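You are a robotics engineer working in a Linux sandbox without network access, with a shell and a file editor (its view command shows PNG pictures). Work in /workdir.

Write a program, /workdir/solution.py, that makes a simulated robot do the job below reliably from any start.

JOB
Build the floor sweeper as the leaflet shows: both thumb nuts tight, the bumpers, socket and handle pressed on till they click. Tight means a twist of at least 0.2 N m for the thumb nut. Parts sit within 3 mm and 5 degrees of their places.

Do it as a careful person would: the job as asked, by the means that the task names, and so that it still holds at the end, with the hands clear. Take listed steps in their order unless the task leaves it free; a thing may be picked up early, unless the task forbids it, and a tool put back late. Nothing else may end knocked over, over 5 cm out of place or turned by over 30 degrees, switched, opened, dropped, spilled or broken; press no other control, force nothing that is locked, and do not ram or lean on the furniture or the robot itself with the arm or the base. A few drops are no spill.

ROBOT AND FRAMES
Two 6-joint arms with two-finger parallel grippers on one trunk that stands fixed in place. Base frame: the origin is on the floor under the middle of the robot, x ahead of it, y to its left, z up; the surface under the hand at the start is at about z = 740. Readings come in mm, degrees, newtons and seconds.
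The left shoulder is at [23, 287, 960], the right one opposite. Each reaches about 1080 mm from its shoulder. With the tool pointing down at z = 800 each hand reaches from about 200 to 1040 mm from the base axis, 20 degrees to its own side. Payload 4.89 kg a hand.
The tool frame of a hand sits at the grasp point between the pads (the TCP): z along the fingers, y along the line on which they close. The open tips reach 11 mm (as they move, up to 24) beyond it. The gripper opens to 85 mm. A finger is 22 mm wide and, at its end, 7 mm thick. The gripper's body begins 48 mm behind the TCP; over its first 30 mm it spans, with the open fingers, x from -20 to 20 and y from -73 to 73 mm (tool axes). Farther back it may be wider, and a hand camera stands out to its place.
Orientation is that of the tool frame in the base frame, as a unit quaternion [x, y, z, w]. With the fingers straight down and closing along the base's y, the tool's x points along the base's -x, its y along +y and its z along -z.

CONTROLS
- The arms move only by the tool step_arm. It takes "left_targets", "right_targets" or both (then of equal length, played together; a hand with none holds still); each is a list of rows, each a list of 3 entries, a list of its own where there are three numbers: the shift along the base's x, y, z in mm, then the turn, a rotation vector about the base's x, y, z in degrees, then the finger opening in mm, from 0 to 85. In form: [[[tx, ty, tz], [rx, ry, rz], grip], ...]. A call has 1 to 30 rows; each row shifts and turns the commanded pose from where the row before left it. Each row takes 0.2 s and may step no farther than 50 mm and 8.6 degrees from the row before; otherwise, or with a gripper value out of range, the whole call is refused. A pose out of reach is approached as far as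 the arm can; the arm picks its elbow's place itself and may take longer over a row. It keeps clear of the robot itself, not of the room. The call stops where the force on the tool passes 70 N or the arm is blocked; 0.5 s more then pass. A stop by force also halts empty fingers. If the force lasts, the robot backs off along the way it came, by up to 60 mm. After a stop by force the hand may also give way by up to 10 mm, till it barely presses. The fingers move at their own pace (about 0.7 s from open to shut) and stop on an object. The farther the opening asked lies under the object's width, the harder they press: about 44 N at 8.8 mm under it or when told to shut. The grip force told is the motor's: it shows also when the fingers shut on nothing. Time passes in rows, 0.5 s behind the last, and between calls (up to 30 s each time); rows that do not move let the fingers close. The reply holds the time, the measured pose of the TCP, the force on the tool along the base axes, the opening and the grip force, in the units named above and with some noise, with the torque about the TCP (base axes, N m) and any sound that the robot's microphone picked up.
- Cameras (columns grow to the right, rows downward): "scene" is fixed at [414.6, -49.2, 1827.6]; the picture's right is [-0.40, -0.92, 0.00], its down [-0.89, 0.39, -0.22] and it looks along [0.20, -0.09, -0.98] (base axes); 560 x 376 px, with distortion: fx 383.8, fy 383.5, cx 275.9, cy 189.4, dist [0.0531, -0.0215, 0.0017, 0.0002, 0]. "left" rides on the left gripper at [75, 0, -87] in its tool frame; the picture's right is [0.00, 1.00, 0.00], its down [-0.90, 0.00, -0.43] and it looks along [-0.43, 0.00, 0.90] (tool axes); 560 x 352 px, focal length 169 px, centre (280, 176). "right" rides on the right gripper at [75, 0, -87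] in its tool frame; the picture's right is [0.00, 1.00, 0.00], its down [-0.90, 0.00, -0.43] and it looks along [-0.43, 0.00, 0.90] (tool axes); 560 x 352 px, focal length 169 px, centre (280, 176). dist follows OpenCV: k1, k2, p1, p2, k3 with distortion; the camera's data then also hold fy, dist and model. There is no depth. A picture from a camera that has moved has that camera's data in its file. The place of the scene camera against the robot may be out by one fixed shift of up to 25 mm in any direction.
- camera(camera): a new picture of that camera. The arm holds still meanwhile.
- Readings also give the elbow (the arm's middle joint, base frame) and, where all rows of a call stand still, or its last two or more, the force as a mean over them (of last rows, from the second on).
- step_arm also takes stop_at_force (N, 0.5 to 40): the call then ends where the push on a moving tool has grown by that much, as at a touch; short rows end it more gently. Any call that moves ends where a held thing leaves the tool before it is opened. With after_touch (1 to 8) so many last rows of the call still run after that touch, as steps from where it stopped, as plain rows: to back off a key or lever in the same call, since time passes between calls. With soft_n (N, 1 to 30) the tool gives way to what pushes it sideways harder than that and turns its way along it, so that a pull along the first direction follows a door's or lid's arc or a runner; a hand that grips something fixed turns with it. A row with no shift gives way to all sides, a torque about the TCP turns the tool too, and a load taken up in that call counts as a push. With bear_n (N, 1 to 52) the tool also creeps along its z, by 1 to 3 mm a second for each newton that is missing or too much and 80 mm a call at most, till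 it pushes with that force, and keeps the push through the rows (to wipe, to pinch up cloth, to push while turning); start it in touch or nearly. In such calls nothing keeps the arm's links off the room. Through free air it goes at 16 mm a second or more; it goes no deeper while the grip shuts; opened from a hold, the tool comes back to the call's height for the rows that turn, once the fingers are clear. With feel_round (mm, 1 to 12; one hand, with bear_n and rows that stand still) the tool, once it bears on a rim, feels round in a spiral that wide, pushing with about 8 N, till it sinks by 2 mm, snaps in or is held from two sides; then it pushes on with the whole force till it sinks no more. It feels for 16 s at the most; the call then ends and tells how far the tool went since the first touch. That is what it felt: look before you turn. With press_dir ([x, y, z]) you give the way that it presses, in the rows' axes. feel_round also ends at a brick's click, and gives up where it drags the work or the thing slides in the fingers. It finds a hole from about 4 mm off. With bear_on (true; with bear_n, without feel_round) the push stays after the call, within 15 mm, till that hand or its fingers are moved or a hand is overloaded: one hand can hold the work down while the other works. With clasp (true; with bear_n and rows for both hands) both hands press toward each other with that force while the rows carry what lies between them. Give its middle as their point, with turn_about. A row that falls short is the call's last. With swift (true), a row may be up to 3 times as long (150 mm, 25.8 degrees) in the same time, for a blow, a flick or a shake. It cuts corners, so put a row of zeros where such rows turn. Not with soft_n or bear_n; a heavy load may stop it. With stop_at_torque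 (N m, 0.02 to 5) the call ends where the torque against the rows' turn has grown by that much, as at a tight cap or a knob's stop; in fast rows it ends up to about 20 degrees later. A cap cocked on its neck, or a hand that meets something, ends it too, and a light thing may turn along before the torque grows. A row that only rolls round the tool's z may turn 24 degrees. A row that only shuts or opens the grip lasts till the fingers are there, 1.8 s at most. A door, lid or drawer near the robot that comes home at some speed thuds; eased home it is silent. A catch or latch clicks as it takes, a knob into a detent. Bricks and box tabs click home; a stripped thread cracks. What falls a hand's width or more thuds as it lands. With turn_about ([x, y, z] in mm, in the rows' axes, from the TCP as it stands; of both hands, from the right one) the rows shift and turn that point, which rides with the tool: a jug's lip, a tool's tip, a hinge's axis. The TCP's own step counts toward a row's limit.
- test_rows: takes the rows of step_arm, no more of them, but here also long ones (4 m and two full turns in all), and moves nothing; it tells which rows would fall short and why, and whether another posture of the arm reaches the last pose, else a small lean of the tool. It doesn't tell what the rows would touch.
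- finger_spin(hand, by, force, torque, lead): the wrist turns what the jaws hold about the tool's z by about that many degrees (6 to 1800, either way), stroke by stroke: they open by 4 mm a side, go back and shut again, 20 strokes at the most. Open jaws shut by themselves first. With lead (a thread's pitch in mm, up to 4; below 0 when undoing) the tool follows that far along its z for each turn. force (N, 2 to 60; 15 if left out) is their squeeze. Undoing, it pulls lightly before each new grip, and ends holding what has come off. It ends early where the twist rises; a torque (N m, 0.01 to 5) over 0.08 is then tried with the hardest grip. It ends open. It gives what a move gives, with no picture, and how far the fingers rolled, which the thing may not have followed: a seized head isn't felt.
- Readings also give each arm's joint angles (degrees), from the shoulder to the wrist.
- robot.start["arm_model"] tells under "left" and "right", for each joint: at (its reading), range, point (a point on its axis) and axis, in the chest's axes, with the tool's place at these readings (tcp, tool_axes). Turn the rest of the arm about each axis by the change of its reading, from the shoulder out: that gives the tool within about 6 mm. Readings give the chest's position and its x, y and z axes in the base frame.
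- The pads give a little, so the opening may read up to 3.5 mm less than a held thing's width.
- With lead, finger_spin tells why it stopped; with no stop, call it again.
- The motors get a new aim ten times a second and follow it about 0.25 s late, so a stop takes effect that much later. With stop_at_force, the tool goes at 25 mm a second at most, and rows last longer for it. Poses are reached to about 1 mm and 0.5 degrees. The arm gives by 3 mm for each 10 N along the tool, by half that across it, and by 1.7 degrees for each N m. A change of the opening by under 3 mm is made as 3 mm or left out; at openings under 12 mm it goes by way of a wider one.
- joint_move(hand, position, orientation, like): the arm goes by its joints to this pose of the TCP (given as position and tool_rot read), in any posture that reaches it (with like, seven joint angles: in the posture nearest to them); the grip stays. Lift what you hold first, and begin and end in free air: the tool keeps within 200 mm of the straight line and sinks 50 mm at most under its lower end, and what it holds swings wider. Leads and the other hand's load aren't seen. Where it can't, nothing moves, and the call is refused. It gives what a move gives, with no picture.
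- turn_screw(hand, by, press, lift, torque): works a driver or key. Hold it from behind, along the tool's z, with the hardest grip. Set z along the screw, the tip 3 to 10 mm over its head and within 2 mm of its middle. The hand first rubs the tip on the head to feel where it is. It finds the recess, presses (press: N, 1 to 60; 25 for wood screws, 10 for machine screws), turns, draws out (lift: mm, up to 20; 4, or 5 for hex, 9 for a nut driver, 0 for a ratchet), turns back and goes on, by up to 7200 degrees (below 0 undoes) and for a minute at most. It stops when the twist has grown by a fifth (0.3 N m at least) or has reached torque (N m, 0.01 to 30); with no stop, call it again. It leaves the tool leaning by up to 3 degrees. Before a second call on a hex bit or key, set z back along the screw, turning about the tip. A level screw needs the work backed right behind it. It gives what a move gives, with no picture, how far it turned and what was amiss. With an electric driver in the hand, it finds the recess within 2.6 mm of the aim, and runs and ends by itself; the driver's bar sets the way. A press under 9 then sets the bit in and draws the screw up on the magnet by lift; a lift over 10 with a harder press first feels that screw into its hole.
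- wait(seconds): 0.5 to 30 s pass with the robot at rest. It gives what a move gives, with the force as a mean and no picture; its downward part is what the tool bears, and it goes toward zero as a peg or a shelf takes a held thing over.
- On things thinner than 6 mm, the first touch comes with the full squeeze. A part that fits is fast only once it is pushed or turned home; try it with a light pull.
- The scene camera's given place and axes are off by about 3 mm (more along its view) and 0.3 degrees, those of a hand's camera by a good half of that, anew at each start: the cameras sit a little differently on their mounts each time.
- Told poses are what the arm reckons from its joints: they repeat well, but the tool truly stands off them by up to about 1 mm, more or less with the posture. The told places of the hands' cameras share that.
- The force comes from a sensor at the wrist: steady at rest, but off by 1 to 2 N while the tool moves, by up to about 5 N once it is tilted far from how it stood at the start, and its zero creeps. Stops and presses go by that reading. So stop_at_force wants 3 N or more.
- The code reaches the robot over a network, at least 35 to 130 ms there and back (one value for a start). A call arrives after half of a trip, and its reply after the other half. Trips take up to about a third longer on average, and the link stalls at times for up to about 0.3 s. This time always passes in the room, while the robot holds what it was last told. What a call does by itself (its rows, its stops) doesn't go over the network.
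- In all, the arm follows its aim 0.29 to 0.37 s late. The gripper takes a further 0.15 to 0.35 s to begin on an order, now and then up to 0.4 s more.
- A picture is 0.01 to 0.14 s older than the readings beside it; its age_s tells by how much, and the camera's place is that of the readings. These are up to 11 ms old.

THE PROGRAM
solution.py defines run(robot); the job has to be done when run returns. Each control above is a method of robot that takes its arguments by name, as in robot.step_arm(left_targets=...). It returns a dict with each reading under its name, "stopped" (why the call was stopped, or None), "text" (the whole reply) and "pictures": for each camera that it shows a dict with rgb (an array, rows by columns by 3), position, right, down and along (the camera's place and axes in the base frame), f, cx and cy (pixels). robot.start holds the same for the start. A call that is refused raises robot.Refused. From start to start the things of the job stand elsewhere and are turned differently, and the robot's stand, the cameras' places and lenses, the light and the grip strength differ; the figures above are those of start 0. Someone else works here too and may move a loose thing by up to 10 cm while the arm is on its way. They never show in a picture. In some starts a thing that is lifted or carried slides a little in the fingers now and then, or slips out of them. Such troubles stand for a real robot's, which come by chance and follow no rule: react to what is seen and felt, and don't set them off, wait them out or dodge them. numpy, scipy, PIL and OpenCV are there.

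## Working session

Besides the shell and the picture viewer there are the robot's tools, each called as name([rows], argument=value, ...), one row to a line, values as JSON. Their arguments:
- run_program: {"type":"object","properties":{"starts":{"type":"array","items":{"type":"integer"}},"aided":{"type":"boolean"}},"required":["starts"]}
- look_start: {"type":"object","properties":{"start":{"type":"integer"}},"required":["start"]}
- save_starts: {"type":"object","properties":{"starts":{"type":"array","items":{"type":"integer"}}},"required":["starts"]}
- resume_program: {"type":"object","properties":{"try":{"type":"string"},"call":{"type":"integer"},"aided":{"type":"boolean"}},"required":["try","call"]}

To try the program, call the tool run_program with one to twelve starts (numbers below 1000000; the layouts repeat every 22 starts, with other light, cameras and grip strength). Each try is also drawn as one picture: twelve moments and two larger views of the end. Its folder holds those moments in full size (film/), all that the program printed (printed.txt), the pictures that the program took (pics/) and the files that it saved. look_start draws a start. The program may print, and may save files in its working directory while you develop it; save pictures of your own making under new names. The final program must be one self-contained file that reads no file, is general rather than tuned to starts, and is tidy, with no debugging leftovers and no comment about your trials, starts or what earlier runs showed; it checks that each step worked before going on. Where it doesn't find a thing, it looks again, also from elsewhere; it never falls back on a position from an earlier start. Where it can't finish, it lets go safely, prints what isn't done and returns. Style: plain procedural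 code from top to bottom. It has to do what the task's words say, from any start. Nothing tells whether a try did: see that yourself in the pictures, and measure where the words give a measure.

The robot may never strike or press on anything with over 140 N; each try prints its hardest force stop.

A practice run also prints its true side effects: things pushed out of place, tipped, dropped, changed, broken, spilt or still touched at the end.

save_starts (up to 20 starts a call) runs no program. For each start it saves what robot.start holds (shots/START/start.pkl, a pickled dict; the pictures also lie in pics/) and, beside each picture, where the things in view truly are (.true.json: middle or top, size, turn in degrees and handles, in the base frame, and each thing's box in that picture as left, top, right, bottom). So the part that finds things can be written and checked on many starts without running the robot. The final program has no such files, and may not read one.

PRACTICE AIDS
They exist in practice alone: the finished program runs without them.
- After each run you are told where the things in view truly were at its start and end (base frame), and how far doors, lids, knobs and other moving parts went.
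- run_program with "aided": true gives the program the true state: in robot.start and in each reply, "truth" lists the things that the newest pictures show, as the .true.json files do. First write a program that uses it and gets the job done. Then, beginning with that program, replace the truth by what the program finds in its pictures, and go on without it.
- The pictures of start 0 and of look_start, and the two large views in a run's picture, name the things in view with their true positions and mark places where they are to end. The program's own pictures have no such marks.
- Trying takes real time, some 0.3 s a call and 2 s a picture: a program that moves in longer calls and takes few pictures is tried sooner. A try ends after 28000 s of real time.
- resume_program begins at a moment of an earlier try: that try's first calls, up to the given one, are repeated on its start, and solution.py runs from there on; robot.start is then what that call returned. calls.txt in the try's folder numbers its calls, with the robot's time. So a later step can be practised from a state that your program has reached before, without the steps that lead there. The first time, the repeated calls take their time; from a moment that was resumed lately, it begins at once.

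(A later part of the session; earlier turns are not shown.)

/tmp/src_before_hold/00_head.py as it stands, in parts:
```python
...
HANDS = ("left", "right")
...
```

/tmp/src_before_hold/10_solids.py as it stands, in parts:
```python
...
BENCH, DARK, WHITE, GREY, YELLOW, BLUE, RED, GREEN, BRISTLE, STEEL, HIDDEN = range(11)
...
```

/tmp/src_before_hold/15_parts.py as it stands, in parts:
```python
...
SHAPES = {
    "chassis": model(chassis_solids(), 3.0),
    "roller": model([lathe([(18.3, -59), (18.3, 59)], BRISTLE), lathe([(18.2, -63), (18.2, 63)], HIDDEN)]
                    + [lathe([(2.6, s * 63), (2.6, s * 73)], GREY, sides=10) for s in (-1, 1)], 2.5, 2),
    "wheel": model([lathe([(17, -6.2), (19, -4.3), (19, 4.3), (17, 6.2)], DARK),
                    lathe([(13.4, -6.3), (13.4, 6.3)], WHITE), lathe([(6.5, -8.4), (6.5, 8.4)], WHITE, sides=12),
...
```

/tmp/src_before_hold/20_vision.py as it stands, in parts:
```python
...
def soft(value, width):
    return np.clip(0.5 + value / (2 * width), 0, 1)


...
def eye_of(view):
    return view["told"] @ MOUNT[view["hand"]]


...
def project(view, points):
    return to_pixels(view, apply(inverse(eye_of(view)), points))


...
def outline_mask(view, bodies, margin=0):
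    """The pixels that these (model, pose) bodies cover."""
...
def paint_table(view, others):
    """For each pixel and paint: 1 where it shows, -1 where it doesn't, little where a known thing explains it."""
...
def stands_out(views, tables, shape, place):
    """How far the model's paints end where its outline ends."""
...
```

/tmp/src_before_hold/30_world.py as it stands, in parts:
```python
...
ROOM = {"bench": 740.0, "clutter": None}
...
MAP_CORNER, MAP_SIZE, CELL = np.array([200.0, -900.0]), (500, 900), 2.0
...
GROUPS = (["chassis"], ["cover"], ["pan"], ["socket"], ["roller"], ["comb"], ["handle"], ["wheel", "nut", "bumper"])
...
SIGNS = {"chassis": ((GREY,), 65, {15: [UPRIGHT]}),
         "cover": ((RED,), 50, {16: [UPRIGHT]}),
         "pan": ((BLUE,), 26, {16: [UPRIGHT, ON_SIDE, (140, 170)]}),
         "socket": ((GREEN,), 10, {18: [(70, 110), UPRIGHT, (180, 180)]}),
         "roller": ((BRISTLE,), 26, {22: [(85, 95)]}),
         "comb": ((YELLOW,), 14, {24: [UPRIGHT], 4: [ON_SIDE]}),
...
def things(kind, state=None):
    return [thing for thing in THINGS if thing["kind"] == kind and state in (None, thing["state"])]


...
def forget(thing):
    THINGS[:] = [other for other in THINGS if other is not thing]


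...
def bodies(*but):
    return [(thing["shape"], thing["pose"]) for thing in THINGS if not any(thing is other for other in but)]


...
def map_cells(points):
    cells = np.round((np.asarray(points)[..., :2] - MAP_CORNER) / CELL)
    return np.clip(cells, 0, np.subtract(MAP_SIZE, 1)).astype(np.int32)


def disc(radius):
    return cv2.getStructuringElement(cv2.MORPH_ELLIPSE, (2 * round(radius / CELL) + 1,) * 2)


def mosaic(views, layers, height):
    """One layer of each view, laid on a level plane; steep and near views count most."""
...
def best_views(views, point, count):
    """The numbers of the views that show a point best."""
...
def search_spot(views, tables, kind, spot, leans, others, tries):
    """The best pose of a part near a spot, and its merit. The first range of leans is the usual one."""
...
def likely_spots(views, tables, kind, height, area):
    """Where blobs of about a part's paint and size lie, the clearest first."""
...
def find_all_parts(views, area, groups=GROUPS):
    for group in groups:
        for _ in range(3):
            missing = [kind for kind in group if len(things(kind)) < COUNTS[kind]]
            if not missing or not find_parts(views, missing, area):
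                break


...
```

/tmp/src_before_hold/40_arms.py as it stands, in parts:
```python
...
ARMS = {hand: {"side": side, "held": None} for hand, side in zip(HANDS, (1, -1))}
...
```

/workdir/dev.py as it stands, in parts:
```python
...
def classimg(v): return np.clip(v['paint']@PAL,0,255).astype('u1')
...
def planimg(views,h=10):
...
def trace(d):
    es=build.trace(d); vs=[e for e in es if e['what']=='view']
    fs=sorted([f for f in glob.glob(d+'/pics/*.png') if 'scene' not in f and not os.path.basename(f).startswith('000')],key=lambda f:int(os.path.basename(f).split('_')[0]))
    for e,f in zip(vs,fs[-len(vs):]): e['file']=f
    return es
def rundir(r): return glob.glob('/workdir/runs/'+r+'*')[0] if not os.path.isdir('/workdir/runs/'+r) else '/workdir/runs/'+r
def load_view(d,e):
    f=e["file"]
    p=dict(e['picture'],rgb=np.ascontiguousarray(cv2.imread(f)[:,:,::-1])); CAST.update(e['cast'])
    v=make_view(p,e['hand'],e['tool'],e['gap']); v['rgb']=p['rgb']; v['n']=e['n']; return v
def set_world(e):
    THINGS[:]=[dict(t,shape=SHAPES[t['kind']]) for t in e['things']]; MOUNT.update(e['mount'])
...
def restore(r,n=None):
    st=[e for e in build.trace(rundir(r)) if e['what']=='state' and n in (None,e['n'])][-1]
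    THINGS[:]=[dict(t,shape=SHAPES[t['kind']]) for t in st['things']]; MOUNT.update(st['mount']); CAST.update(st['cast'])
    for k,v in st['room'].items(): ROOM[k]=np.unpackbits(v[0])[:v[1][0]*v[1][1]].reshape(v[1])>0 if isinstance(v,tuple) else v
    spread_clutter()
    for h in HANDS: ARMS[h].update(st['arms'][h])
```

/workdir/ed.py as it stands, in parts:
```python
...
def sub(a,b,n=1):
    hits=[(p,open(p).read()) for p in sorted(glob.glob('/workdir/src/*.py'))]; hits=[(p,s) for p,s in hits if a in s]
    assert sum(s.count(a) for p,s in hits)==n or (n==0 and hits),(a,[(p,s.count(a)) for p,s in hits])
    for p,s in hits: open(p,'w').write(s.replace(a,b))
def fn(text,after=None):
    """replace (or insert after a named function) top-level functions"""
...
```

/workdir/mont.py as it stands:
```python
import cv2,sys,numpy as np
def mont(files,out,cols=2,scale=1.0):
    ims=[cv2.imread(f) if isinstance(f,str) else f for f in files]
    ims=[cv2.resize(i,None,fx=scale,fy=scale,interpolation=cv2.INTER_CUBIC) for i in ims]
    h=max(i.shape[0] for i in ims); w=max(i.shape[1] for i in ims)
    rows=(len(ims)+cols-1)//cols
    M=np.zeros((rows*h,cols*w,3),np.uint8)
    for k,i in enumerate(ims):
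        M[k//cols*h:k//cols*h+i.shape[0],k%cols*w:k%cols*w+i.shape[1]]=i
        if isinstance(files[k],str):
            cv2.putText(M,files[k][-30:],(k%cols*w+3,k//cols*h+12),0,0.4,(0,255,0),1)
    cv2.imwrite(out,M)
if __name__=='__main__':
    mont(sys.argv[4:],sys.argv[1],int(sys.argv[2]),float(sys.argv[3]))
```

```bash
cd /workdir && cat > t18.py <<'E'
from dev import *
r=sys.argv[1]; a,b=int(sys.argv[2]),int(sys.argv[3]); P=np.array([float(x) for x in sys.argv[4].split(',')])
d=rundir(r); es=trace(d)
vs=[load_view(d,e) for e in es if e['what']=='view' and a<=e['n']<=b]
st=[e for e in es if e['what']=='state' and e['n']<=a][-1]
for h in HANDS: ARMS.setdefault(h,{})
restore(r,st['n'])
ims=[]
for k in best_views(vs,P,6):
    v=vs[k]; c=project(v,P); far=np.linalg.norm(eye_of(v)[:3,3]-P); R=int(169*60/far)
    im=cv2.getRectSubPix(np.ascontiguousarray(v['rgb'][:,:,::-1]),(2*R,2*R),tuple(map(float,c)))
    im=cv2.resize(im,(300,300),interpolation=cv2.INTER_CUBIC); cv2.putText(im,str(v['n']),(5,20),0,.6,(0,255,0),1); ims.append(im)
    im=cv2.getRectSubPix(classimg(v),(2*R,2*R),tuple(map(float,c)))
    ims.append(cv2.resize(im,(300,300),interpolation=cv2.INTER_NEAREST))
while len(ims)%4: ims.append(np.zeros((300,300,3),'u1'))
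cv2.imwrite('v/a.png',np.vstack([np.hstack(ims[i:i+4]) for i in range(0,len(ims),4)]))
print('station',ROOM['station'][tuple(map_cells(P))])
for e in es:
    if a<=e['n']<=b:
        for t in e.get('truth') or []:
            if np.linalg.norm(np.subtract(t['centre'],P))<15: last=t
print(last)
E
python3 t18.py 020_start56 250 367 562,327,754
```

```text
station True
{'name': 'drive wheel', 'centre': [562.0, 327.0, 754.0], 'size': [30.0, 38.0, 38.0], 'yaw': -146.0, 'tilt': 111, 'foot_top_z': [727.0, 781.0]}
```

View /workdir/v/a.png

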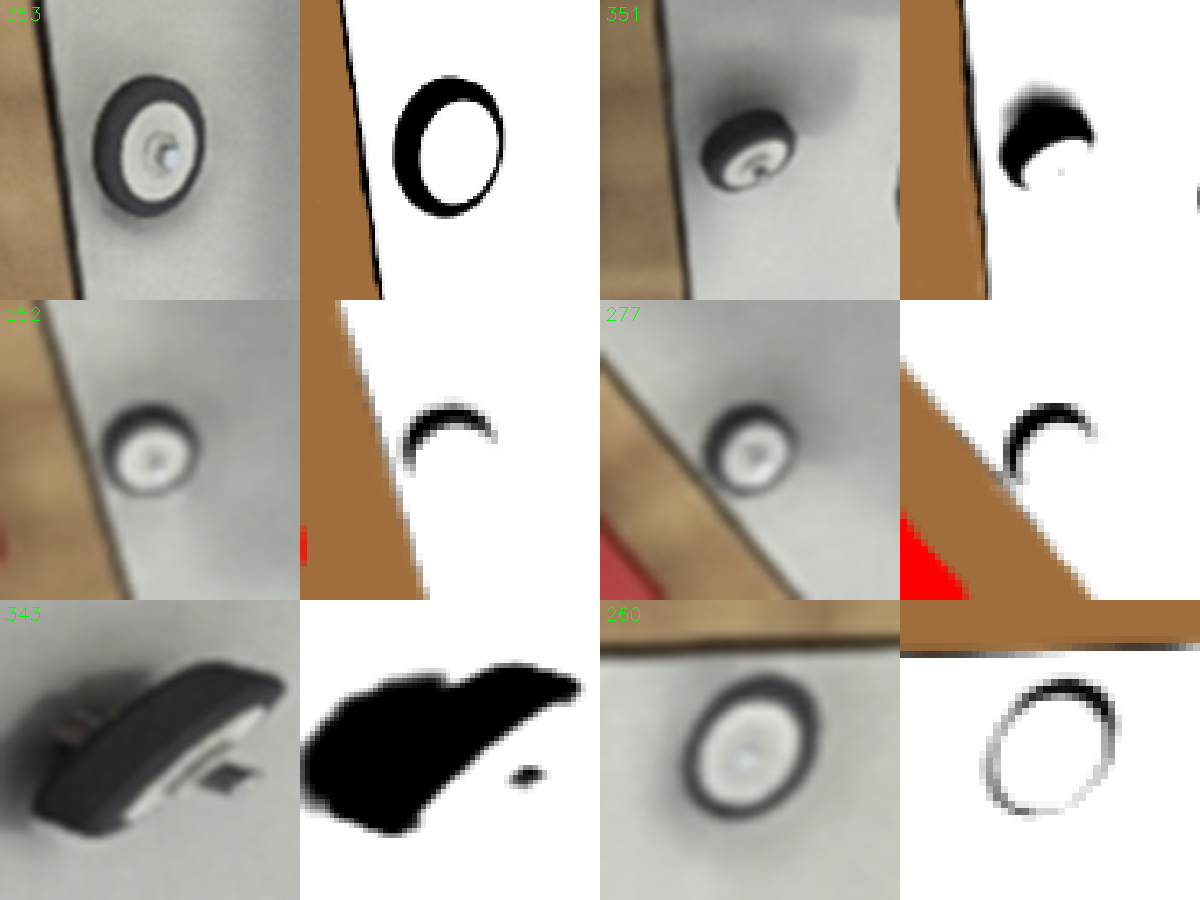

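```bash
cd /workdir && cat src/20_vision.py
```

```text
# ---------------------------------------------------------------- pictures

WOOD = np.array([1.19, 1.0, 0.725])
MOUNT = {}
CAST = {}


def wood_colour(rgb):
    top = cv2.GaussianBlur(rgb[:rgb.shape[0] // 2 + 15], (0, 0), 1.5)
    hue, saturation, value = cv2.split(cv2.cvtColor(top, cv2.COLOR_RGB2HSV))
    wood = (hue > 11) & (hue < 27) & (saturation > 65) & (saturation < 160) & (value > 60)
    return np.median(top[wood], axis=0) if wood.sum() > 500 else WOOD * 120


def soft(value, width):
    return np.clip(0.5 + value / (2 * width), 0, 1)


def paints(image):
    """How much each pixel of a picture, balanced against the wood, looks like each paint."""
    red, green, blue = cv2.split(cv2.GaussianBlur(image, (0, 0), 0.6))
    total = red + green + blue
    light = total / WOOD.sum()
    a, b = (red - green) / (total + 0.15), ((red + green) / 2 - blue) / (total + 0.15)
    warm = 0.55 * a + 0.83 * b
    out = np.zeros(image.shape[:2] + (STEEL,), np.float32)
    out[..., RED] = soft(a - 0.8 * b - 0.035, 0.02) * soft(a - 0.07, 0.02) * soft(light - 0.1, 0.03)
    out[..., GREEN] = soft(-a - 0.01, 0.02) * soft(b - 0.045, 0.02) * soft(light - 0.12, 0.04)
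    out[..., BLUE] = soft(-warm - 0.125, 0.03) * soft(light - 0.1, 0.03)
    out[..., YELLOW] = soft(b + 0.1 * np.clip(light, 0.6, 1.3) - 0.295, 0.03) * np.clip(1 - out.sum(axis=2), 0, 1)
    plain = np.clip(1 - out.sum(axis=2), 0, 1)
    brown = soft(warm - 0.075, 0.025) * soft(light - 0.11, 0.04)
    out[..., BENCH] = plain * brown
    out[..., DARK] = plain * (1 - brown) * soft(0.75 - light, 0.15)
    out[..., WHITE] = plain * (1 - brown) * soft(light - 0.75, 0.15)
    out[..., GREY] = plain * (1 - brown) * soft(light - 0.25, 0.1)
    out[..., BRISTLE] = soft(0.42 - cv2.morphologyEx(light, cv2.MORPH_OPEN, np.ones((5, 5))), 0.12)
    return out


def make_view(picture, hand, tool, gap):
    rgb = picture["rgb"]
    wood = wood_colour(rgb)
    tint = CAST.setdefault(hand, wood / wood[1] / WOOD)
    image = (rgb / (tint * wood[1])).astype(np.float32)
    axes = np.array([picture["right"], picture["down"], picture["along"]], float).T
    return {"hand": hand, "tool": tool, "gap": gap, "image": image, "paint": paints(image),
            "told": pose(picture["position"], Rotation.from_matrix(axes).as_matrix()),
            "f": picture["f"], "centre": np.array([picture["cx"], picture["cy"]]) - 0.5}


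def eye_of(view):
    return view["told"] @ MOUNT[view["hand"]]


def to_pixels(view, points):
    """Pixels of points that are given in the camera's frame."""
    return points[..., :2] / np.maximum(points[..., 2:], 1.0) * view["f"] + view["centre"]


def project(view, points):
    return to_pixels(view, apply(inverse(eye_of(view)), points))


def to_rays(view, pixels):
    """Rays of unit depth in the camera's frame."""
    flat = (pixels - view["centre"]) / view["f"]
    return np.concatenate([flat, np.ones(flat.shape[:-1] + (1,))], axis=-1)


def sample(image, pixels, border=cv2.BORDER_REPLICATE):
    pixels = pixels.astype(np.float32)
    return cv2.remap(image, pixels[..., 0], pixels[..., 1], cv2.INTER_LINEAR, borderMode=border)


def outline_mask(view, bodies, margin=0):
    """The pixels that these (model, pose) bodies cover."""
    mask = np.zeros(view["image"].shape[:2], np.uint8)
    for shape, place in bodies:
        local = inverse(eye_of(view)) @ place
        for corners, _ in shape["solids"]:
            points = apply(local, corners)
            if points[:, 2].min() > 1:
                pixels = np.round(np.clip(to_pixels(view, points), -3000, 3000) * 8).astype(np.int32)
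                cv2.fillConvexPoly(mask, cv2.convexHull(pixels), 1, shift=3)
    return cv2.dilate(mask, np.ones((2 * margin + 1,) * 2, np.uint8)) > 0


def open_pixels(view):
    """1 where the hand's own fingers leave the view free."""
    if "open" not in view:
        free = ~outline_mask(view, [(fingers_model(round(view["gap"])), view["tool"])], 2)
        free[:2], free[-2:], free[:, :2], free[:, -2:] = False, False, False, False
        view["open"] = free.astype(np.float32)
    return view["open"]


# ---------------------------------------------------------------- fitting models to pictures

def visible_edges(view, shape, place, others):
    """The edge samples of a model that show in a view, the paints on their two sides, and which stand alone."""
    local = inverse(eye_of(view)) @ place
    back = inverse(local)
    sight = back[:3, 3] - shape["point"]
    one, two = np.sum(sight * shape["one"], axis=1), np.sum(sight * shape["two"], axis=1)
    crease = (one > 0) & (two > 0) & (np.sum(shape["one"] * shape["two"], axis=1) < 0.5)
    points = apply(local, shape["point"])
    pixels = to_pixels(view, points)
    free = sample(open_pixels(view), pixels[None], cv2.BORDER_CONSTANT)[0] > 0.99
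    along = to_pixels(view, points + shape["tangent"] @ local[:3, :3].T) - pixels
    broad = np.linalg.norm(along, axis=1) * points[:, 2] / view["f"] > 0.35
    index = np.flatnonzero(((one * two < 0) | crease) & free & broad & (points[:, 2] > 20))
    if not len(index):
        return index, None, None
    normal = unit(along[index, ::-1] * [1, -1])
    rays = to_rays(view, pixels[index, None] + normal[:, None] * np.array([-2.2, -0.3, 0.3, 2.2])[:, None])
    rays = rays.reshape(-1, 3)
    depth, paint, facing = cast(shape, back[:3, 3], rays @ back[:3, :3].T)
    own = np.ones(len(rays), bool)
    for other, where in others:
        seen_from = inverse(where) @ eye_of(view)
        ways = rays @ seen_from[:3, :3].T
        miss = np.linalg.norm(np.cross(unit(ways), other["middle"] - seen_from[:3, 3]), axis=1)
        near = np.flatnonzero(miss < other["radius"])
        if len(near):
            far, colour, _ = cast(other, seen_from[:3, 3], ways[near])
            nearer = far < depth[near]
            near = near[nearer]
            depth[near], paint[near], facing[near], own[near] = far[nearer], colour[nearer], 0, False
    depth, paint, own = depth.reshape(-1, 4), paint.reshape(-1, 4), own.reshape(-1, 4)
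    bend = np.linalg.norm(np.diff(facing.reshape(-1, 4, 3), axis=1), axis=2)
    border = np.diff(paint, axis=1) != 0
    lone = np.all((border | (bend > 1.05)) == [False, True, False], axis=1)
    tinted = np.all(border == [False, True, False], axis=1) & np.isin(paint, (YELLOW, BLUE, RED, GREEN)).any(axis=1)
    in_front = depth[:, 1:3].min(axis=1) > 0.96 * points[index, 2] - 1
    keep = (lone & in_front | tinted) & own[:, 1:3].any(axis=1) & (paint != HIDDEN).all(axis=1)
    return index[keep], paint[keep, 1:3], lone[keep]


def find_edges(view, shape, place, others, reach):
    """Searches across each expected edge for the real one; gives model points, normals, pixels and weights."""
    index, sides, lone = visible_edges(view, shape, place, others)
    if not len(index):
        return np.zeros((0, 3)), np.zeros((0, 2)), np.zeros((0, 2)), np.zeros(0)
    points = shape["point"][index]
    pixels = project(view, apply(place, points))
    along = unit(project(view, apply(place, points + shape["tangent"][index])) - pixels)
    normal = along[:, ::-1] * [1, -1]
    offsets = np.arange(-2 * np.ceil(reach) - 4, 2 * np.ceil(reach) + 5) / 2
    line = pixels[:, None] + normal[:, None] * offsets[:, None]
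    colour = sum(sample(view["image"], line + along[:, None] * k) for k in (-1, 0, 1)) / 3
    inward = np.where(np.isin(sides[:, 0], shape["paint"]), -2.0, 2.0)[:, None]
    shading = unit(sample(view["image"], (pixels + normal * inward)[:, None])) * ~lone[:, None, None]
    colour = colour - shading * np.sum(colour * shading, axis=2, keepdims=True)
    slope = np.linalg.norm(ndimage.gaussian_filter1d(colour, 1.2, axis=1, order=1), axis=2) * 2
    looks = np.dstack([sample(view["paint"][..., k:k + 3], line) for k in range(0, STEEL, 3)])
    rows = np.arange(len(index))
    agree = np.ones((len(index), len(offsets) - 8))
    for side, part in ((0, slice(0, -8)), (1, slice(8, None))):
        here, there = sides[:, side], sides[:, 1 - side]
        alike = looks[rows, part, np.clip(here, 0, BRISTLE)]
        unlike = 1 - 0.6 * looks[rows, part, np.clip(there, 0, BRISTLE)] * (there != STEEL)[:, None]
        agree *= np.where((here == NOTHING)[:, None], unlike, np.where((here == STEEL)[:, None], 0.6, 0.1 + 0.9 * alike))
    middle = slope[:, 4:-4]
    peak = (middle >= slope[:, 3:-5]) & (middle > slope[:, 5:-3])
    score = peak * agree * middle ** 2 / (middle ** 2 + 0.06 ** 2)
    best = np.argmax(score * np.sqrt(middle) * np.exp(-0.5 * (offsets[4:-4] / reach) ** 2), axis=1)
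    low, top, high = (slope[rows, best + k] for k in (3, 4, 5))
    fine = np.clip(0.25 * (high - low) / np.maximum(2 * top - low - high, 1e-6), -0.25, 0.25)
    return points, normal, pixels + normal * (offsets[best + 4] + fine)[:, None], score[rows, best]


def edge_rows(view, place, edges, pivot):
    """Edge errors in pixels, and how they change with the body's pose and with the camera's mount."""
    points, normal, found, _ = edges
    eye = eye_of(view)
    world = apply(place, points)
    local = apply(inverse(eye), world)
    error = np.sum((found - to_pixels(view, local)) * normal, axis=1)
    pull = np.column_stack([normal, -np.sum(normal * local[:, :2], axis=1) / local[:, 2]]) * view["f"] / local[:, 2:]
    in_world = pull @ eye[:3, :3].T
    by_body = np.hstack([in_world, np.radians(np.cross(world - pivot[:3, 3], in_world))])
    by_mount = -np.hstack([pull, np.radians(np.cross(local, pull))])
    return error, by_body, by_mount


def nudged(place, step):
    return pose(place[:3, 3] + step[:3], turn(step[3:]) @ place[:3, :3])


def offset_of(place, origin):
    return np.concatenate([place[:3, 3] - origin[:3, 3], turn_of(place[:3, :3] @ origin[:3, :3].T)])


def fit_edges(views, shape, guess, leeway, others=(), reaches=(5, 3, 2, 1.5), pivot=None):
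    """Refines a pose. Leeway is how far the guess may be off along and about the axes of the pivot.

    Gives the pose and the share of the expected edges that were found in place, each axis counting alike.
    """
    origin = pose(apply(guess, shape["middle"])) if pivot is None else pivot
    axes = np.kron(np.eye(2), origin[:3, :3])
    stiffness = axes @ np.diag(1 / np.asarray(leeway, float) ** 2) @ axes.T
    pivot, place, share = origin, guess, 0.0
    for reach in reaches:
        edges = [find_edges(view, shape, place, others, reach) for view in views]
        trust = np.concatenate([found[3] for found in edges] + [[]])
        if len(trust) < 8:
            return place, 0.0
        for _ in range(4):
            rows = [edge_rows(view, place, found, pivot) for view, found in zip(views, edges)]
            error, slope = np.concatenate([r[0] for r in rows]), np.vstack([r[1] for r in rows])
            weight = trust / (1 + (error / (0.4 * reach)) ** 2) ** 1.5
            pivot = nudged(pivot, np.linalg.solve(slope.T @ (slope * weight[:, None]) + stiffness,
                                                  slope.T @ (weight * error) - stiffness @ offset_of(pivot, origin)))
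            place = pivot @ inverse(origin) @ guess
        facing = unit(slope[:, :3] @ place[:3, :3]) ** 2
        vote = facing @ (1 / (facing.sum(axis=0) + 8))
        share = float(vote @ (np.minimum(1, 4 * trust) * np.exp(-0.5 * (error / 0.8) ** 2)) / max(vote.sum(), 1.2))
    return place, share


def fit_mounts(views, shape, guess, leeway, others=(), reaches=(5, 3, 2, 1.5, 1.5)):
    """Fits a body and, with it, how the hand cameras really sit on their mounts."""
    stiffness = np.diag(1 / np.concatenate([leeway, [2, 2, 4, 0.15, 0.15, 0.15] * 2]) ** 2)
    place = guess
    for reach in reaches:
        edges = [find_edges(view, shape, place, others, reach) for view in views]
        for _ in range(4):
            state = np.concatenate([offset_of(place, guess)] + [offset_of(MOUNT[hand], np.eye(4)) for hand in HANDS])
            matrix, vector = stiffness.copy(), -stiffness @ state
            for view, found in zip(views, edges):
                error, by_body, by_mount = edge_rows(view, place, found, place)
                slope = np.hstack([by_body] + [by_mount * (hand == view["hand"]) for hand in HANDS])
                weight = 0.2 * found[3] / (1 + (error / (0.5 * reach)) ** 2) ** 1.5
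                matrix += slope.T @ (slope * weight[:, None])
                vector += slope.T @ (weight * error)
            step = np.linalg.solve(matrix, vector).reshape(3, 6)
            place = nudged(place, step[0])
            for hand, change in zip(HANDS, step[1:]):
                MOUNT[hand] = MOUNT[hand] @ pose(change[:3], turn(change[3:]))
    return place


def paint_table(view, others):
    """For each pixel and paint: 1 where it shows, -1 where it doesn't, little where a known thing explains it."""
    table = np.zeros(view["image"].shape[:2] + (HIDDEN + 1,), np.float32)
    table[..., :STEEL] = 2 * view["paint"] - 1
    for shape, place in others:
        own = set(shape["paint"]) - {BENCH, STEEL, HIDDEN}
        if HIDDEN in shape["paint"] and YELLOW not in own:
            table[outline_mask(view, [(shape, place)], 1)] = 0
        elif own:
            own |= {DARK, WHITE, BRISTLE} if GREY in own else {DARK, BRISTLE} if own & {DARK, BRISTLE} else {BRISTLE}
            covered = outline_mask(view, [(shape, place)], 1)
            table[covered] = np.minimum(table[covered], [0.15 if paint in own else 1 for paint in range(HIDDEN + 1)])
    return table * open_pixels(view)[..., None]


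def paint_score(views, tables, shape, places, count):
    """For each pose, how much of the model's visible skin lies on pixels of its own paint."""
    score, seen = np.zeros(len(places)), np.full(len(places), 1e-6)
    for view, table in zip(views, tables):
        local = (inverse(eye_of(view)) @ places).astype(np.float32)
        points = local[:, :3, :3] @ shape["skin"][:count].T.astype(np.float32) + local[:, :3, 3:]
        normals = local[:, :3, :3] @ shape["skin_normal"][:count].T.astype(np.float32)
        facing = np.maximum(0, -np.sum(points * normals, axis=1) / np.linalg.norm(points, axis=1))
        scale = view["f"] / np.maximum(points[:, 2], 1)
        column = np.clip(points[:, 0] * scale + view["centre"][0] + 0.5, 0, table.shape[1] - 1).astype(int)
        row = np.clip(points[:, 1] * scale + view["centre"][1] + 0.5, 0, table.shape[0] - 1).astype(int)
        value = table[row, column, shape["skin_paint"][:count]]
        score += np.sum(facing * value, axis=1)
        seen += np.sum(facing * (value != 0), axis=1)
    return score, score / seen


def stands_out(views, tables, shape, place):
    """How far the model's paints end where its outline ends."""
    spill, own = [], [paint for paint in range(STEEL) if np.mean(shape["skin_paint"] == paint) > 0.1]
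    for view, table in zip(views, tables):
        inside = outline_mask(view, [(shape, place)], 2)
        ring = (cv2.dilate(inside.astype(np.uint8), np.ones((5, 5), np.uint8)) > 0) & ~inside
        spill.extend(table[ring][:, own].max(axis=1) > 0.3)
    return max(0.1, 1 - 2 * np.mean(spill)) if spill else 0.0


def jostled(places, pivots, spread):
    """Poses moved at random along and about the axes of their pivots."""
    noise = RANDOM.normal(size=(len(places), 6)) * spread
    moves = np.tile(np.eye(4), (len(places), 1, 1))
    moves[:, :3, 3], moves[:, :3, :3] = noise[:, :3], Rotation.from_rotvec(noise[:, 3:], degrees=True).as_matrix()
    return pivots @ moves @ np.linalg.inv(pivots) @ places


def fit_and_rate(views, tables, shape, guess, leeway, others, reaches=(4, 2.5, 1.5), pivot=None):
    """A pose refined by the edges, and its merit by edges and paints."""
    place, share = fit_edges(views, shape, guess, leeway, others, reaches, pivot)
    return place, share * (0.5 + 0.5 * paint_score(views, tables, shape, place[None], 400)[1][0])


def search_pose(views, tables, shape, places, leeway, others, pivot=None, tries=5):
    """Climbs from the best of many guesses, first by paint and then by edges; gives a pose and its merit."""
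    places = places[np.argsort(-paint_score(views, tables, shape, places, 100)[0])]
    best = (places[0], 0.0)
    for _ in range(tries):
        place = places[0]
        differs = np.linalg.norm(places[:, :3, 2] - place[:3, 2], axis=1) > 0.4
        differs |= np.linalg.norm(places[:, :3, 3] - place[:3, 3], axis=1) > 6
        if shape["radius"] > 60:
            differs |= places[:, :3, 0] @ place[:3, 0] < 0.9
        for scale in (1, 0.7, 0.5, 0.35, 0.2, 0.12):
            centre = pose(apply(place, shape["middle"])) if pivot is None else pivot
            near = jostled(np.tile(place, (50, 1, 1)), centre, np.multiply(leeway, scale))
            near[0] = place
            place = near[np.argmax(paint_score(views, tables, shape, near, 400)[0])]
        place, merit = fit_and_rate(views, tables, shape, place, leeway, others, pivot=pivot)
        if merit > best[1]:
            best = (place, merit)
        places = places[differs]
        if not len(places):
            break
    return best
```

```bash
cd /workdir && cat > /tmp/p.py <<'E'
import sys; sys.path.insert(0,'/workdir')
from ed import *
fn('''def likely_spots(views, tables, kind, height, area):
    """Where blobs of about a part's paints and size lie, or of its first paint alone, the clearest first."""
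    (colours, size, _), blobs = SIGNS[kind], 0
    for chosen in {colours[:1], colours}:
        plan = area * mosaic(views, [soft(table[..., list(chosen)].max(axis=2) - 0.4, 0.2) for table in tables], height)
        fine, coarse = (cv2.GaussianBlur(plan, (0, 0), width * size / CELL) for width in (1, 2))
        blobs = np.maximum(blobs, fine - coarse)
    peaks = np.argwhere((blobs == cv2.dilate(blobs, disc(size))) & (blobs > 0.008) & area)
    return [np.append(MAP_CORNER + cell * CELL, ROOM["bench"] + height)
            for cell in sorted(peaks, key=lambda cell: -blobs[tuple(cell)])]
''')
fn('''def stands_out(views, tables, shape, place):
    """How far the model's main paint ends where its outline ends."""
    spill, own = [], np.argmax(np.bincount(shape["skin_paint"])[:STEEL])
    for view, table in zip(views, tables):
        inside = outline_mask(view, [(shape, place)], 2)
        ring = (cv2.dilate(inside.astype(np.uint8), np.ones((5, 5), np.uint8)) > 0) & ~inside
        spill.extend(table[ring, own] > 0.3)
    return max(0.1, 1 - 2 * np.mean(spill)) if spill else 0.0
''')
E
python3 /tmp/p.py; cat > t19.py <<'E'
from dev import *
for k,s in SHAPES.items(): print(k,{p:round(np.mean(s['skin_paint']==p),2) for p in set(s['skin_paint'].tolist())}) if len(sys.argv)>5 else 0
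r=sys.argv[1]; a,b=int(sys.argv[2]),int(sys.argv[3]); kind=sys.argv[4]
d=rundir(r); es=trace(d)
ev=[e for e in es if e['what']=='view' and a<=e['n']<=b]
vs=[load_view(d,e) for e in ev]
st=[e for e in es if e['what']=='state' and e['n']<=a][-1]
for h in HANDS: ARMS.setdefault(h,{})
restore(r,st['n'])
if 'things' in ev[-1]: set_world(ev[-1])
group=next(g for g in GROUPS if kind in g)
for t in [t for n in group for t in things(n,'loose')]: forget(t)
find_all_parts(vs,ROOM['station'])
E
python3 t19.py 020_start56 250 272 wheel x | tr -s ' ' | awk '$NF+0>0.15 || /{/'; cat src/15_parts.py | head -110
```

```text
chassis {9: np.float64(0.02), 3: np.float64(0.98)}
roller {8: np.float64(0.82), 10: np.float64(0.16), 3: np.float64(0.02)}
wheel {1: np.float64(0.63), 2: np.float64(0.3), 9: np.float64(0.06)}
comb {10: np.float64(0.34), 4: np.float64(0.66)}
pan {5: np.float64(1.0)}
cover {9: np.float64(0.01), 6: np.float64(0.99)}
nut {1: np.float64(0.97), 9: np.float64(0.03)}
bumper {9: np.float64(0.04), 2: np.float64(0.96)}
socket {9: np.float64(0.05), 7: np.float64(0.95)}
handle {1: np.float64(0.5), 10: np.float64(0.1), 9: np.float64(0.4)}
rack {0: np.float64(1.0)}
leaflet {10: np.float64(0.59), 2: np.float64(0.41)}
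strip {0: np.float64(1.0)}
 cand wheel [778. -8. 760.] [779.52 -7.01 755.47] [-0.21 -0.12 0.97] 0.20343838314192247 0.20343838314192247
 cand wheel [ 712. -178. 760.] [ 713.74 -178.88 751.79] [ 0.01 -0.04 1. ] 0.1544345438423758 0.1544345438423758
 cand wheel [720. 32. 760.] [725.49 35.43 751.68] [ 0.7 -0.65 0.3 ] 0.23363670996819194 0.23363670996819194
 cand wheel [ 620. -184. 760.] [ 625.39 -187.05 747.82] [-0.26 -0.93 -0.28] 0.17581251412189697 0.17581251412189697
 cand nut [722. 32. 756.] [725.17 31.02 747.4 ] [-0.51 0.13 -0.85] 0.6660173244178306 0.6660173244178306
 cand nut [ 620. -184. 756.] [ 621.64 -183.37 751.42] [-0.53 -0.53 -0.66] 0.6067530218778378 0.6067530218778378
 cand nut [1056. 478. 756.] [1060.58 482.05 756.45] [-0.81 -0.02 -0.58] 0.23929030383768238 0.23929030383768238
 cand nut [554. 318. 756.] [555.35 320.68 754.04] [0.76 0.65 0.11] 0.16062488164725916 0.16062488164725916
 cand bumper [ 714. -178. 756.] [ 713.71 -178.53 752.87] [0.46 0.58 0.67] 0.832296213761266 0.832296213761266
 cand bumper [780. -8. 756.] [779.07 -7.55 758.41] [0.47 0.34 0.82] 0.7843209151047386 0.7843209151047386
 cand bumper [512. 138. 756.] [517.18 137.61 745.66] [-0.07 0.99 0.1 ] 0.3815796945785666 0.3815796945785666
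found bumper [ 713.71 -178.53 752.87] [0.46 0.58 0.67] 0.832296213761266
found bumper [779.07 -7.55 758.41] [0.47 0.34 0.82] 0.7843209151047386
found nut [725.17 31.02 747.4 ] [-0.51 0.13 -0.85] 0.6660173244178306
found nut [ 621.64 -183.37 751.42] [-0.53 -0.53 -0.66] 0.6067530218778378
 cand wheel [1032. 548. 760.] [1048.84 539.42 753.9 ] [-0.86 -0.23 0.45] 0.271246023963282 0.271246023963282
found wheel [1048.84 539.42 753.9 ] [-0.86 -0.23 0.45] 0.271246023963282
# ---------------------------------------------------------------- the parts

STUD_X, STUD_TOP, WALL_TOP = 85.6, 57.0, 26.6
PIN_X, PIN_Y, PIN_TOP, EAR_TOP = 116.0, -64.0, 21.0, 9.0
COVER_TOP, BOSS_TOP = 16.0, 35.0
BOARD_TOP = 8.0


def chassis_solids():
    """The chassis: x along the roller, the ears toward -y, z from the bench."""
    solids, wall = [], (5, WALL_TOP)
    for s in (-1, 1):
        inner, outer = (s * 65.9, s * 74.1), (s * 93.7, s * 99)
        solids += [box((-99, 99), (s * 71, s * 75), wall, GREY),
                   box((-66, 66), (s * 27.3, s * 71), (5, 7), GREY),
                   box((-66, 66), (s * 27.3, s * 29.5), (5, 12.8), GREY),
                   box((s * 74.1, s * 93.7), (-17, 17), wall, GREY),
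                   box((s * 99, s * 124), (-74.8, -53.5), (5, EAR_TOP), GREY),
                   box(outer, (-71, 71), (5, 17), GREY),
                   box(outer, (-36.2, 36.2), wall, GREY),
                   box(inner, (-22.3, 22.3), (5, 16.5), GREY),
                   lathe([(2.9, WALL_TOP), (2.9, STUD_TOP - 1), (2.1, STUD_TOP)], STEEL, (s * STUD_X, 0), 10),
                   lathe([(2.5, EAR_TOP), (2.5, PIN_TOP)], STEEL, (s * PIN_X, PIN_Y), 10)]
        for t in (-1, 1):
            solids += [box(outer, (t * 43.8, t * 71), wall, GREY),
                       box(inner, (t * 43.8, t * 71), wall, GREY),
                       box(inner, (t * 27.8, t * 36.2), wall, GREY),
                       box(inner, (t * 27.8, t * 71), (5, 17), GREY),
                       box(inner, (t * 4.1, t * 22.3), wall, GREY)]
    return solids


def pan_solids():
    solids = [box((-61.5, 61.5), (-16, 16), (0, 2), BLUE), box((-15.7, 15.7), (-3, 3), (2, 32), BLUE)]
    levels = ((61.5, 16.0, 0), (63.7, 18.2, 20))
    for s in (-1, 1):
        solids.append((np.array([[t * x, s * (y - inset), z] for x, y, z in levels
                                 for t in (-1, 1) for inset in (0, 2.2)]), BLUE))
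        solids.append((np.array([[s * (x - inset), t * y, z] for x, y, z in levels
                                 for t in (-1, 1) for inset in (0, 2.2)]), BLUE))
    return solids


def rack_solids():
    """The board that holds the combs and the handle: x from the first comb toward the second."""
    solids = [box((-84, 201), (-90, 90), (0, 8), BENCH), lathe([(10.5, 8), (10.5, 30)], BENCH, (166, -66), 12)]
    forks = [(-60, y) for y in (-70, 70)] + [(x, y) for x in (107, 167) for y in (-17, 6, 44, 67)]
    solids += [box((x + s * 2, x + s * 5), (y - 10, y + 10), (8, 18), BENCH)
               for x in (0, 47) for y in (-47, 47) for s in (-1, 1)]
    return solids + [box((x - 7, x + 7), (y - 2.5, y + 2.5), (8, 33), BENCH) for x, y in forks]


SHAPES = {
    "chassis": model(chassis_solids(), 3.0),
    "roller": model([lathe([(18.3, -59), (18.3, 59)], BRISTLE), lathe([(18.2, -63), (18.2, 63)], HIDDEN)]
                    + [lathe([(2.6, s * 63), (2.6, s * 73)], GREY, sides=10) for s in (-1, 1)], 2.5, 2),
    "wheel": model([lathe([(17, -6.2), (19, -4.3), (19, 4.3), (17, 6.2)], DARK),
                    lathe([(13.4, -6.3), (13.4, 6.3)], WHITE), lathe([(6.5, -8.4), (6.5, 8.4)], WHITE, sides=12),
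                    lathe([(2.75, -14.7), (2.75, 14.7)], STEEL, sides=10)]),
    "comb": model([box((-71.3, 71.3), (-1.5, 1.5), (-3, 13), YELLOW), box((-62, 62), (-1.5, 1.5), (-13, -3), HIDDEN)]
                  + [box((s * 62, s * 71.3), (-1.5, 1.5), (-13, -3), YELLOW) for s in (-1, 1)], 3.0, 5),
    "pan": model(pan_solids()),
    "cover": model([box((-98.6, 98.6), (-74.6, 74.6), (0, COVER_TOP), RED),
                    lathe([(15.7, 1), (15.7, BOSS_TOP)], RED), lathe([(9.6, 1), (9.6, BOSS_TOP + 0.1)], STEEL)]
                   + [lathe([(4, 1), (4, COVER_TOP + 0.1)], STEEL, (s * STUD_X, 0), 12) for s in (-1, 1)], 2.5),
    "nut": model([lathe([(13.4, -3.5), (13.4, 7.5)], DARK), lathe([(8, -7.5), (8, 0)], DARK),
                  lathe([(2.9, -7.6), (2.9, 7.6)], STEEL, sides=12)]),
    "bumper": model([lathe([(13.6, -7), (13.6, 7)], WHITE), lathe([(3.1, -7.1), (3.1, 7.1)], STEEL, sides=12)]),
    "socket": model([lathe([(12.1, -5), (12.1, 23)], GREEN), lathe([(6.9, -23), (7.9, -21.5), (7.9, 0)], GREEN),
                     lathe([(8, 0), (8, 23.1)], STEEL)]),
    "handle": model([lathe([(11.2, 132), (11.2, 204.3), (7.4, 210.4)], DARK), lathe([(8, 30), (8, 140)], STEEL),
                     lathe([(7, 0), (8, 1.5), (8, 30)], HIDDEN)]),
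    "rack": model(rack_solids(), 4.0),
    "leaflet": model([(np.array([[x + back, y, z] for x, z in ((0, 0), (127, 285)) for back in (0, 3)
                                 for y in (-210, 210)]), WHITE),
                      (np.array([[x, y, z] for x, z in ((3, 0), (190, 0), (115, 250)) for y in (-150, 150)]), HIDDEN),
                      box((3, 190), (-210, 210), (0, 1), HIDDEN)], 8.0),
    "strip": model([box((-125, 125), (-23.5, 23.5), (0, 8), BENCH), lathe([(11, 8), (11, 20)], BENCH, sides=12)]
                   + [lathe([(2.2, 8), (2.2, 17)], BENCH, (x, 0), 8) for x in (-104, -52, 52, 104)], 3.0),
}
ROUND = ("roller", "wheel", "nut", "bumper", "socket", "handle")
COUNTS = {"chassis": 1, "cover": 1, "pan": 2, "comb": 2, "handle": 1, "roller": 1, "socket": 1,
          "wheel": 4, "nut": 2, "bumper": 2}


def tip_of(gap):
    """How far the finger tips reach beyond the TCP: the fingers swing on links."""
    return float(np.sqrt(57.5 ** 2 - (gap / 2 - 5.5) ** 2) - 33.2)


@functools.cache
def fingers_model(gap):
    """The pads, links and palm in the tool frame."""
    half, tip = gap / 2, tip_of(gap)
    solids = [box((-20, 20), (-36, 36), (-70, -52), HIDDEN), box((-34, 34), (-36, 36), (-90, -66), HIDDEN)]
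    sections = ((11, [(half, tip), (half + 7.5, tip), (half, tip - 38), (half + 7.5, tip - 38)]),
                (8, [(half + 5, tip - 6), (half + 11, tip - 8), (half + 14, tip - 40), (half + 5, tip - 40)]),
                (19.5, [(half + 1, tip - 46), (half + 6, tip - 41), (half + 13, tip - 43), (half + 15, tip - 49),
                        (21, -66), (6, -66)]),
                (14, [(half + 8, tip - 43), (half + 29, tip - 47), (half + 33, tip - 55), (half / 2 + 50, -68),
                      (21, -68)]))
    for s, (wide, corners) in itertools.product((-1, 1), sections):
        solids.append((np.array([[x, s * y, z] for x in (-wide, wide) for y, z in corners]), HIDDEN))
    return model(solids)
```

```bash
cd /workdir && cat >> t19.py <<'E'
if os.environ.get('P'):
    P=np.array(eval(os.environ['P']),float)
    for t in [t for t in things(kind,'loose')]: forget(t)
    tb=[paint_table(v,bodies()) for v in vs]
    for h,leans in SIGNS[kind][2].items():
        sp=likely_spots(vs,tb,kind,h,ROOM['station']); print([tuple(s[:2].astype(int).tolist()) for s in sp[:25]])
        ch=best_views(vs,P,3); print(ch)
        pl,m=search_spot([vs[k] for k in ch],[tb[k] for k in ch],kind,P,leans,bodies(),2); print(pl[:3,3],pl[:3,2],m,stands_out([vs[k] for k in ch],[tb[k] for k in ch],SHAPES[kind],pl))
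    cv2.imwrite('v/plan.png',planimg(vs))
E
P=562,327,760 python3 t19.py 020_start56 250 272 wheel | tail -3;  P=562,327,760 python3 t19.py 020_start56 300 367 wheel | tr -s ' ' | grep -v cand
```

```text
[(298, 546), (298, 322), (1054, 482), (1032, 548), (574, -568), (1054, 516), (760, 548), (1056, 308), (1038, 318), (564, 548), (684, 530), (510, 138), (480, 140), (350, 548), (480, 230), (850, 548), (470, 548), (508, 228), (604, 314), (816, 312), (522, 314), (870, 314), (1040, 432), (644, 314), (368, 316)]
[0, 4, 3]
[562.75 327.47 754.34] [0.38 0.2  0.9 ] 0.5886839472028158 0.9966887417218543
found bumper [777.72 -7.53 754.87] [0.01 0.02 1. ] 0.8352625575762838
found bumper [ 713.28 -178.24 747.13] [ 0.02 -0.01 1. ] 0.814344266554649
found nut [722.61 32. 750.58] [ 0.64 -0.06 0.77] 0.4809366123016725
found nut [ 620.6 -182.09 753.15] [-0.1 -0.56 -0.82] 0.4197464113572376
[(1052, 408), (300, 546), (1040, 544), (1054, 478), (298, 310), (1056, 54), (768, 548), (574, -566), (552, 320), (374, 548), (676, 540), (1056, 310), (960, 548), (1026, 316), (544, 548), (512, 136), (478, 230), (894, 548), (480, 140), (602, 312), (508, 228), (786, 312), (670, 312), (482, 312), (512, 314)]
[22, 21, 17]
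[562.31 326.76 754.36] [0.43 0.29 0.86] 0.5933792104770239 0.782122905027933
```

View /workdir/v/plan.png

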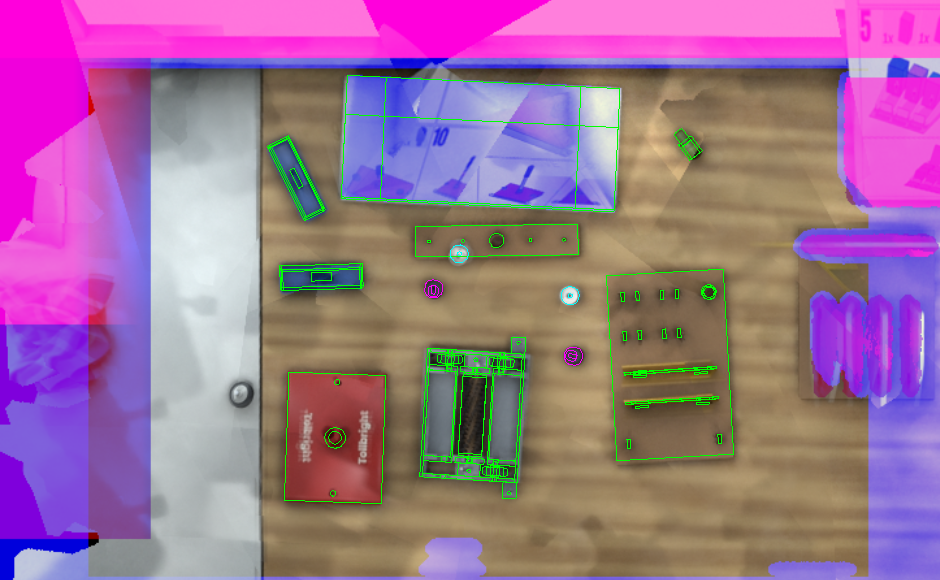

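```bash
cd /workdir && cat > /tmp/p.py <<'E'
import sys; sys.path.insert(0,'/workdir')
from ed import *
sub('''        fine, coarse = (cv2''','''        plan = cv2.morphologyEx(plan, cv2.MORPH_TOPHAT, np.ones((round(6 * size / CELL) | 1,) * 2, np.uint8))
        fine, coarse = (cv2''')
E
python3 /tmp/p.py; P=562,327,760 python3 t19.py 020_start56 250 272 wheel | tr -s ' ' | grep -v cand;  P=562,327,760 python3 t19.py 020_start56 300 367 wheel | tr -s ' ' | grep -v cand; W=150 ./lg 020_start60 520 | head -70
```

```text
found bumper [ 713.71 -178.53 752.87] [0.46 0.58 0.67] 0.832296213761266
found bumper [779.07 -7.55 758.41] [0.47 0.34 0.82] 0.7843209151047386
found nut [725.17 31.02 747.4 ] [-0.51 0.13 -0.85] 0.6660173244178306
found nut [ 621.64 -183.37 751.42] [-0.53 -0.53 -0.66] 0.6067530218778378
[(1054, 482), (302, 544), (574, -568), (1054, 516), (682, 540), (1046, 548), (296, 476), (1056, 308), (510, 138), (480, 140), (480, 230), (508, 228), (566, 322), (1060, 374), (286, 322), (1058, 424), (606, 554), (760, 148), (756, 262), (946, 282), (762, 202), (840, 202), (724, 264), (932, 238), (840, 240)]
[0, 4, 3]
[562.75 327.47 754.34] [0.38 0.2 0.9 ] 0.5886839472028158 0.9966887417218543
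found bumper [777.72 -7.53 754.87] [0.01 0.02 1. ] 0.8352625575762838
found bumper [ 713.28 -178.24 747.13] [ 0.02 -0.01 1. ] 0.814344266554649
found nut [722.61 32. 750.58] [ 0.64 -0.06 0.77] 0.4809366123016725
found nut [ 620.6 -182.09 753.15] [-0.1 -0.56 -0.82] 0.4197464113572376
[(304, 552), (1042, 544), (1052, 408), (1048, 448), (1054, 478), (566, 312), (678, 536), (1056, 54), (574, -566), (846, 550), (1056, 310), (602, 546), (512, 136), (478, 230), (508, 228), (480, 140), (960, 550), (574, 554), (1062, -622), (910, 178), (668, 308), (714, 246), (302, 300), (940, 286), (480, 300)]
[22, 21, 17]
[562.31 326.76 754.36] [0.43 0.29 0.86] 0.5933792104770239 0.782122905027933
[526 1364s] hold nut [ 0.04 -0.12 0.09 0.01 0.23 0. ] 0.55 0.57 0 True
[526 1364s] placing right 0.22 0.00
[528 1369s] hold nut [ 0.11 -0.13 0.16 -0.05 0.41 -0. ] 0.57 0.60 0 True
[528 1369s] follow cover [ 1.83 1.08 0.38 0. -0. -0.15] 0.83
[528 1369s] under [-0.04 -0.14 -0.01 -0. -0. 0.08] 0.60
[531 1372s] hold nut [-0.21 -0.05 -0.13 0.05 -0.25 -0. ] 0.52 0.54 0 False
[531 1372s] follow cover [-0.93 -0.44 0.38 0. -0. -0.04] 0.86
[531 1372s] under [-0.17 0.02 0. -0. 0. -0.11] 0.91
[535 1378s] lowered nut [0. 0.] [ 0.24 -0.15 6.39 -0.08 -0.14 -0.15] 0 [-0.1 1. 1.9]
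[541 1402s] touch cover 0.04 [ 0. 0.26 -0.97]
[543 1404s] follow cover [ 0.48 -1. 0.13 -0. -0. 0.21] 0.73
[543 1404s] under [ 0.02 0.69 -0.03 -0. -0. -0.16] 0.81
[562 1606s] touch nut 0.16 [ 0. 0. -1.]
[563 1607s] STATE nut
[569 1626s] refind bumper [826.94 -26.28 751.59] [0.33 0.01 0.94] (0.88 0.88) moved 2.08
[572 1641s] take bumper [ 0.2 -0.11 -0.11 0.07 0.07 -0.02] 0.87
[580 1651s] hold bumper [-0.07 -0.04 -0.07 0.1 1.31 -0.03] 0.71 0.74 0 True
[580 1651s] placing right 0.30 0.00
[582 1656s] hold bumper [ 0.11 -0.01 0.09 0.19 -0.63 -0.05] 0.64 0.67 0 False
[582 1656s] follow cover [ 0.76 0.02 0.56 -0. -0. 0.34] 0.79
[582 1656s] under [-0.7 0.4 0.05 -0. 0. 0.11] 0.86
[585 1660s] hold bumper [ 0.13 -0.06 0.02 0.14 -1.3 -0.04] 0.61 0.66 0 False
[585 1660s] follow cover [-0.39 -0.26 0.45 -0. -0. -0.03] 0.81
[585 1660s] under [ 0.14 0.12 0.03 -0. -0. 0.03] 0.84
[589 1666s] lowered bumper [0. 0.] [-0.26 -0.25 3.77 -0.06 -0.11 0.13] 0 [-0.7 0.7 1.7]
[593 1674s] touch bumper 0.96 [ 0. 0. -1.]
[595 1681s] touch cover 0.27 [ 0. 0. -1.]
[598 1686s] pressed bumper 28 -0.34 True
[600 1690s] STATE bumper
[606 1706s] refind bumper [836.15 56.08 747.11] [ 0. -0. -1.] (0.84 1.01) moved 2.76
[609 1722s] take bumper [ 0.26 -0.05 0.08 0.01 -0.04 -0. ] 0.67
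[617 1732s] hold bumper [-0.17 0.02 -0.03 0.04 -2.51 0. ] 0.62 0.71 0 True
[617 1732s] placing left 0.19 0.00
[619 1738s] hold bumper [ 0.08 0.22 -0.04 -0.3 3.21 -0.01] 0.55 0.61 0 False
[619 1738s] follow cover [ 2.12 1.26 -0. -0. -0. 0.21] 0.86
[619 1738s] under [-0.04 -1.52 0.06 0. 0. 0.13] 0.84
[623 1743s] hold bumper [ 0.24 0.1 -0.07 0. 0.07 0. ] 0.71 0.73 0 True
[623 1743s] follow cover [-0.48 1.38 0.37 0. -0. 0.71] 0.60
[623 1743s] under [-0.04 -1.1 0.09 0. -0. -0.27] 0.57
[627 1749s] lowered bumper [0. 0.] [-0.28 0.19 1.67 -0.1 0.14 0.06] 0 [1.5 1.2 1.9]
[631 1756s] touch bumper 1.26 [ 0. 0. -1.]
[633 1765s] touch cover -0.03 [ 0. 0. -1.]
[637 1771s] pressed bumper 40 0.06 True
[639 1775s] STATE bumper
[644 1790s] refind socket [739.57 11.62 752.15] [-0.01 1. -0. ] (0.74 0.88) moved 2.55
[644 1790s] TROUBLE socket the fingers can't get at the socket
[648 1827s] refind socket [739.96 11.77 752.14] [0.03 1. 0. ] (0.58 0.63) moved 0.41
[648 1827s] TROUBLE socket the fingers can't get at the socket
[653 1863s] refind socket [740.35 12. 752.16] [0.02 1. 0. ] (0.52 0.59) moved 0.46
[653 1863s] TROUBLE socket the fingers can't get at the socket
[657 1900s] refind socket [739.48 11.75 752.13] [-0. 1. 0.] (0.67 0.80) moved 0.91
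[657 1900s] TROUBLE socket the fingers can't get at the socket
[661 1939s] refind socket [739.71 12.07 752.14] [-0.01 1. 0. ] (0.40 0.62) moved 0.39
[661 1939s] TROUBLE socket the fingers can't get at the socket
[665 1973s] refind socket [739.82 11.97 752.16] [-0.01 1. -0. ] (0.63 0.76) moved 0.15
[665 1973s] TROUBLE socket the fingers can't get at the socket
[669 2011s] refind socket [739.6 11.58 752.1 ] [-0.02 1. -0. ] (0.53 0.59) moved 0.44
[669 2011s] TROUBLE socket the fingers can't get at the socket
[673 2048s] refind socket [739.84 11.65 752.13] [-0.02 1. -0. ] (0.75 0.86) moved 0.25
[673 2048s] TROUBLE socket the fingers can't get at the socket
[677 2088s] refind socket [739.76 11.7 752.12] [-0.01 1. -0. ] (0.62 0.72) moved 0.09
[677 2088s] TROUBLE socket the fingers can't get at the socket
[681 2126s] refind socket [739.59 11.61 752.16] [0. 1. 0.] (0.59 0.70) moved 0.20
[681 2126s] TROUBLE socket the fingers can't get at the socket
[683 2164s] STATE end
```

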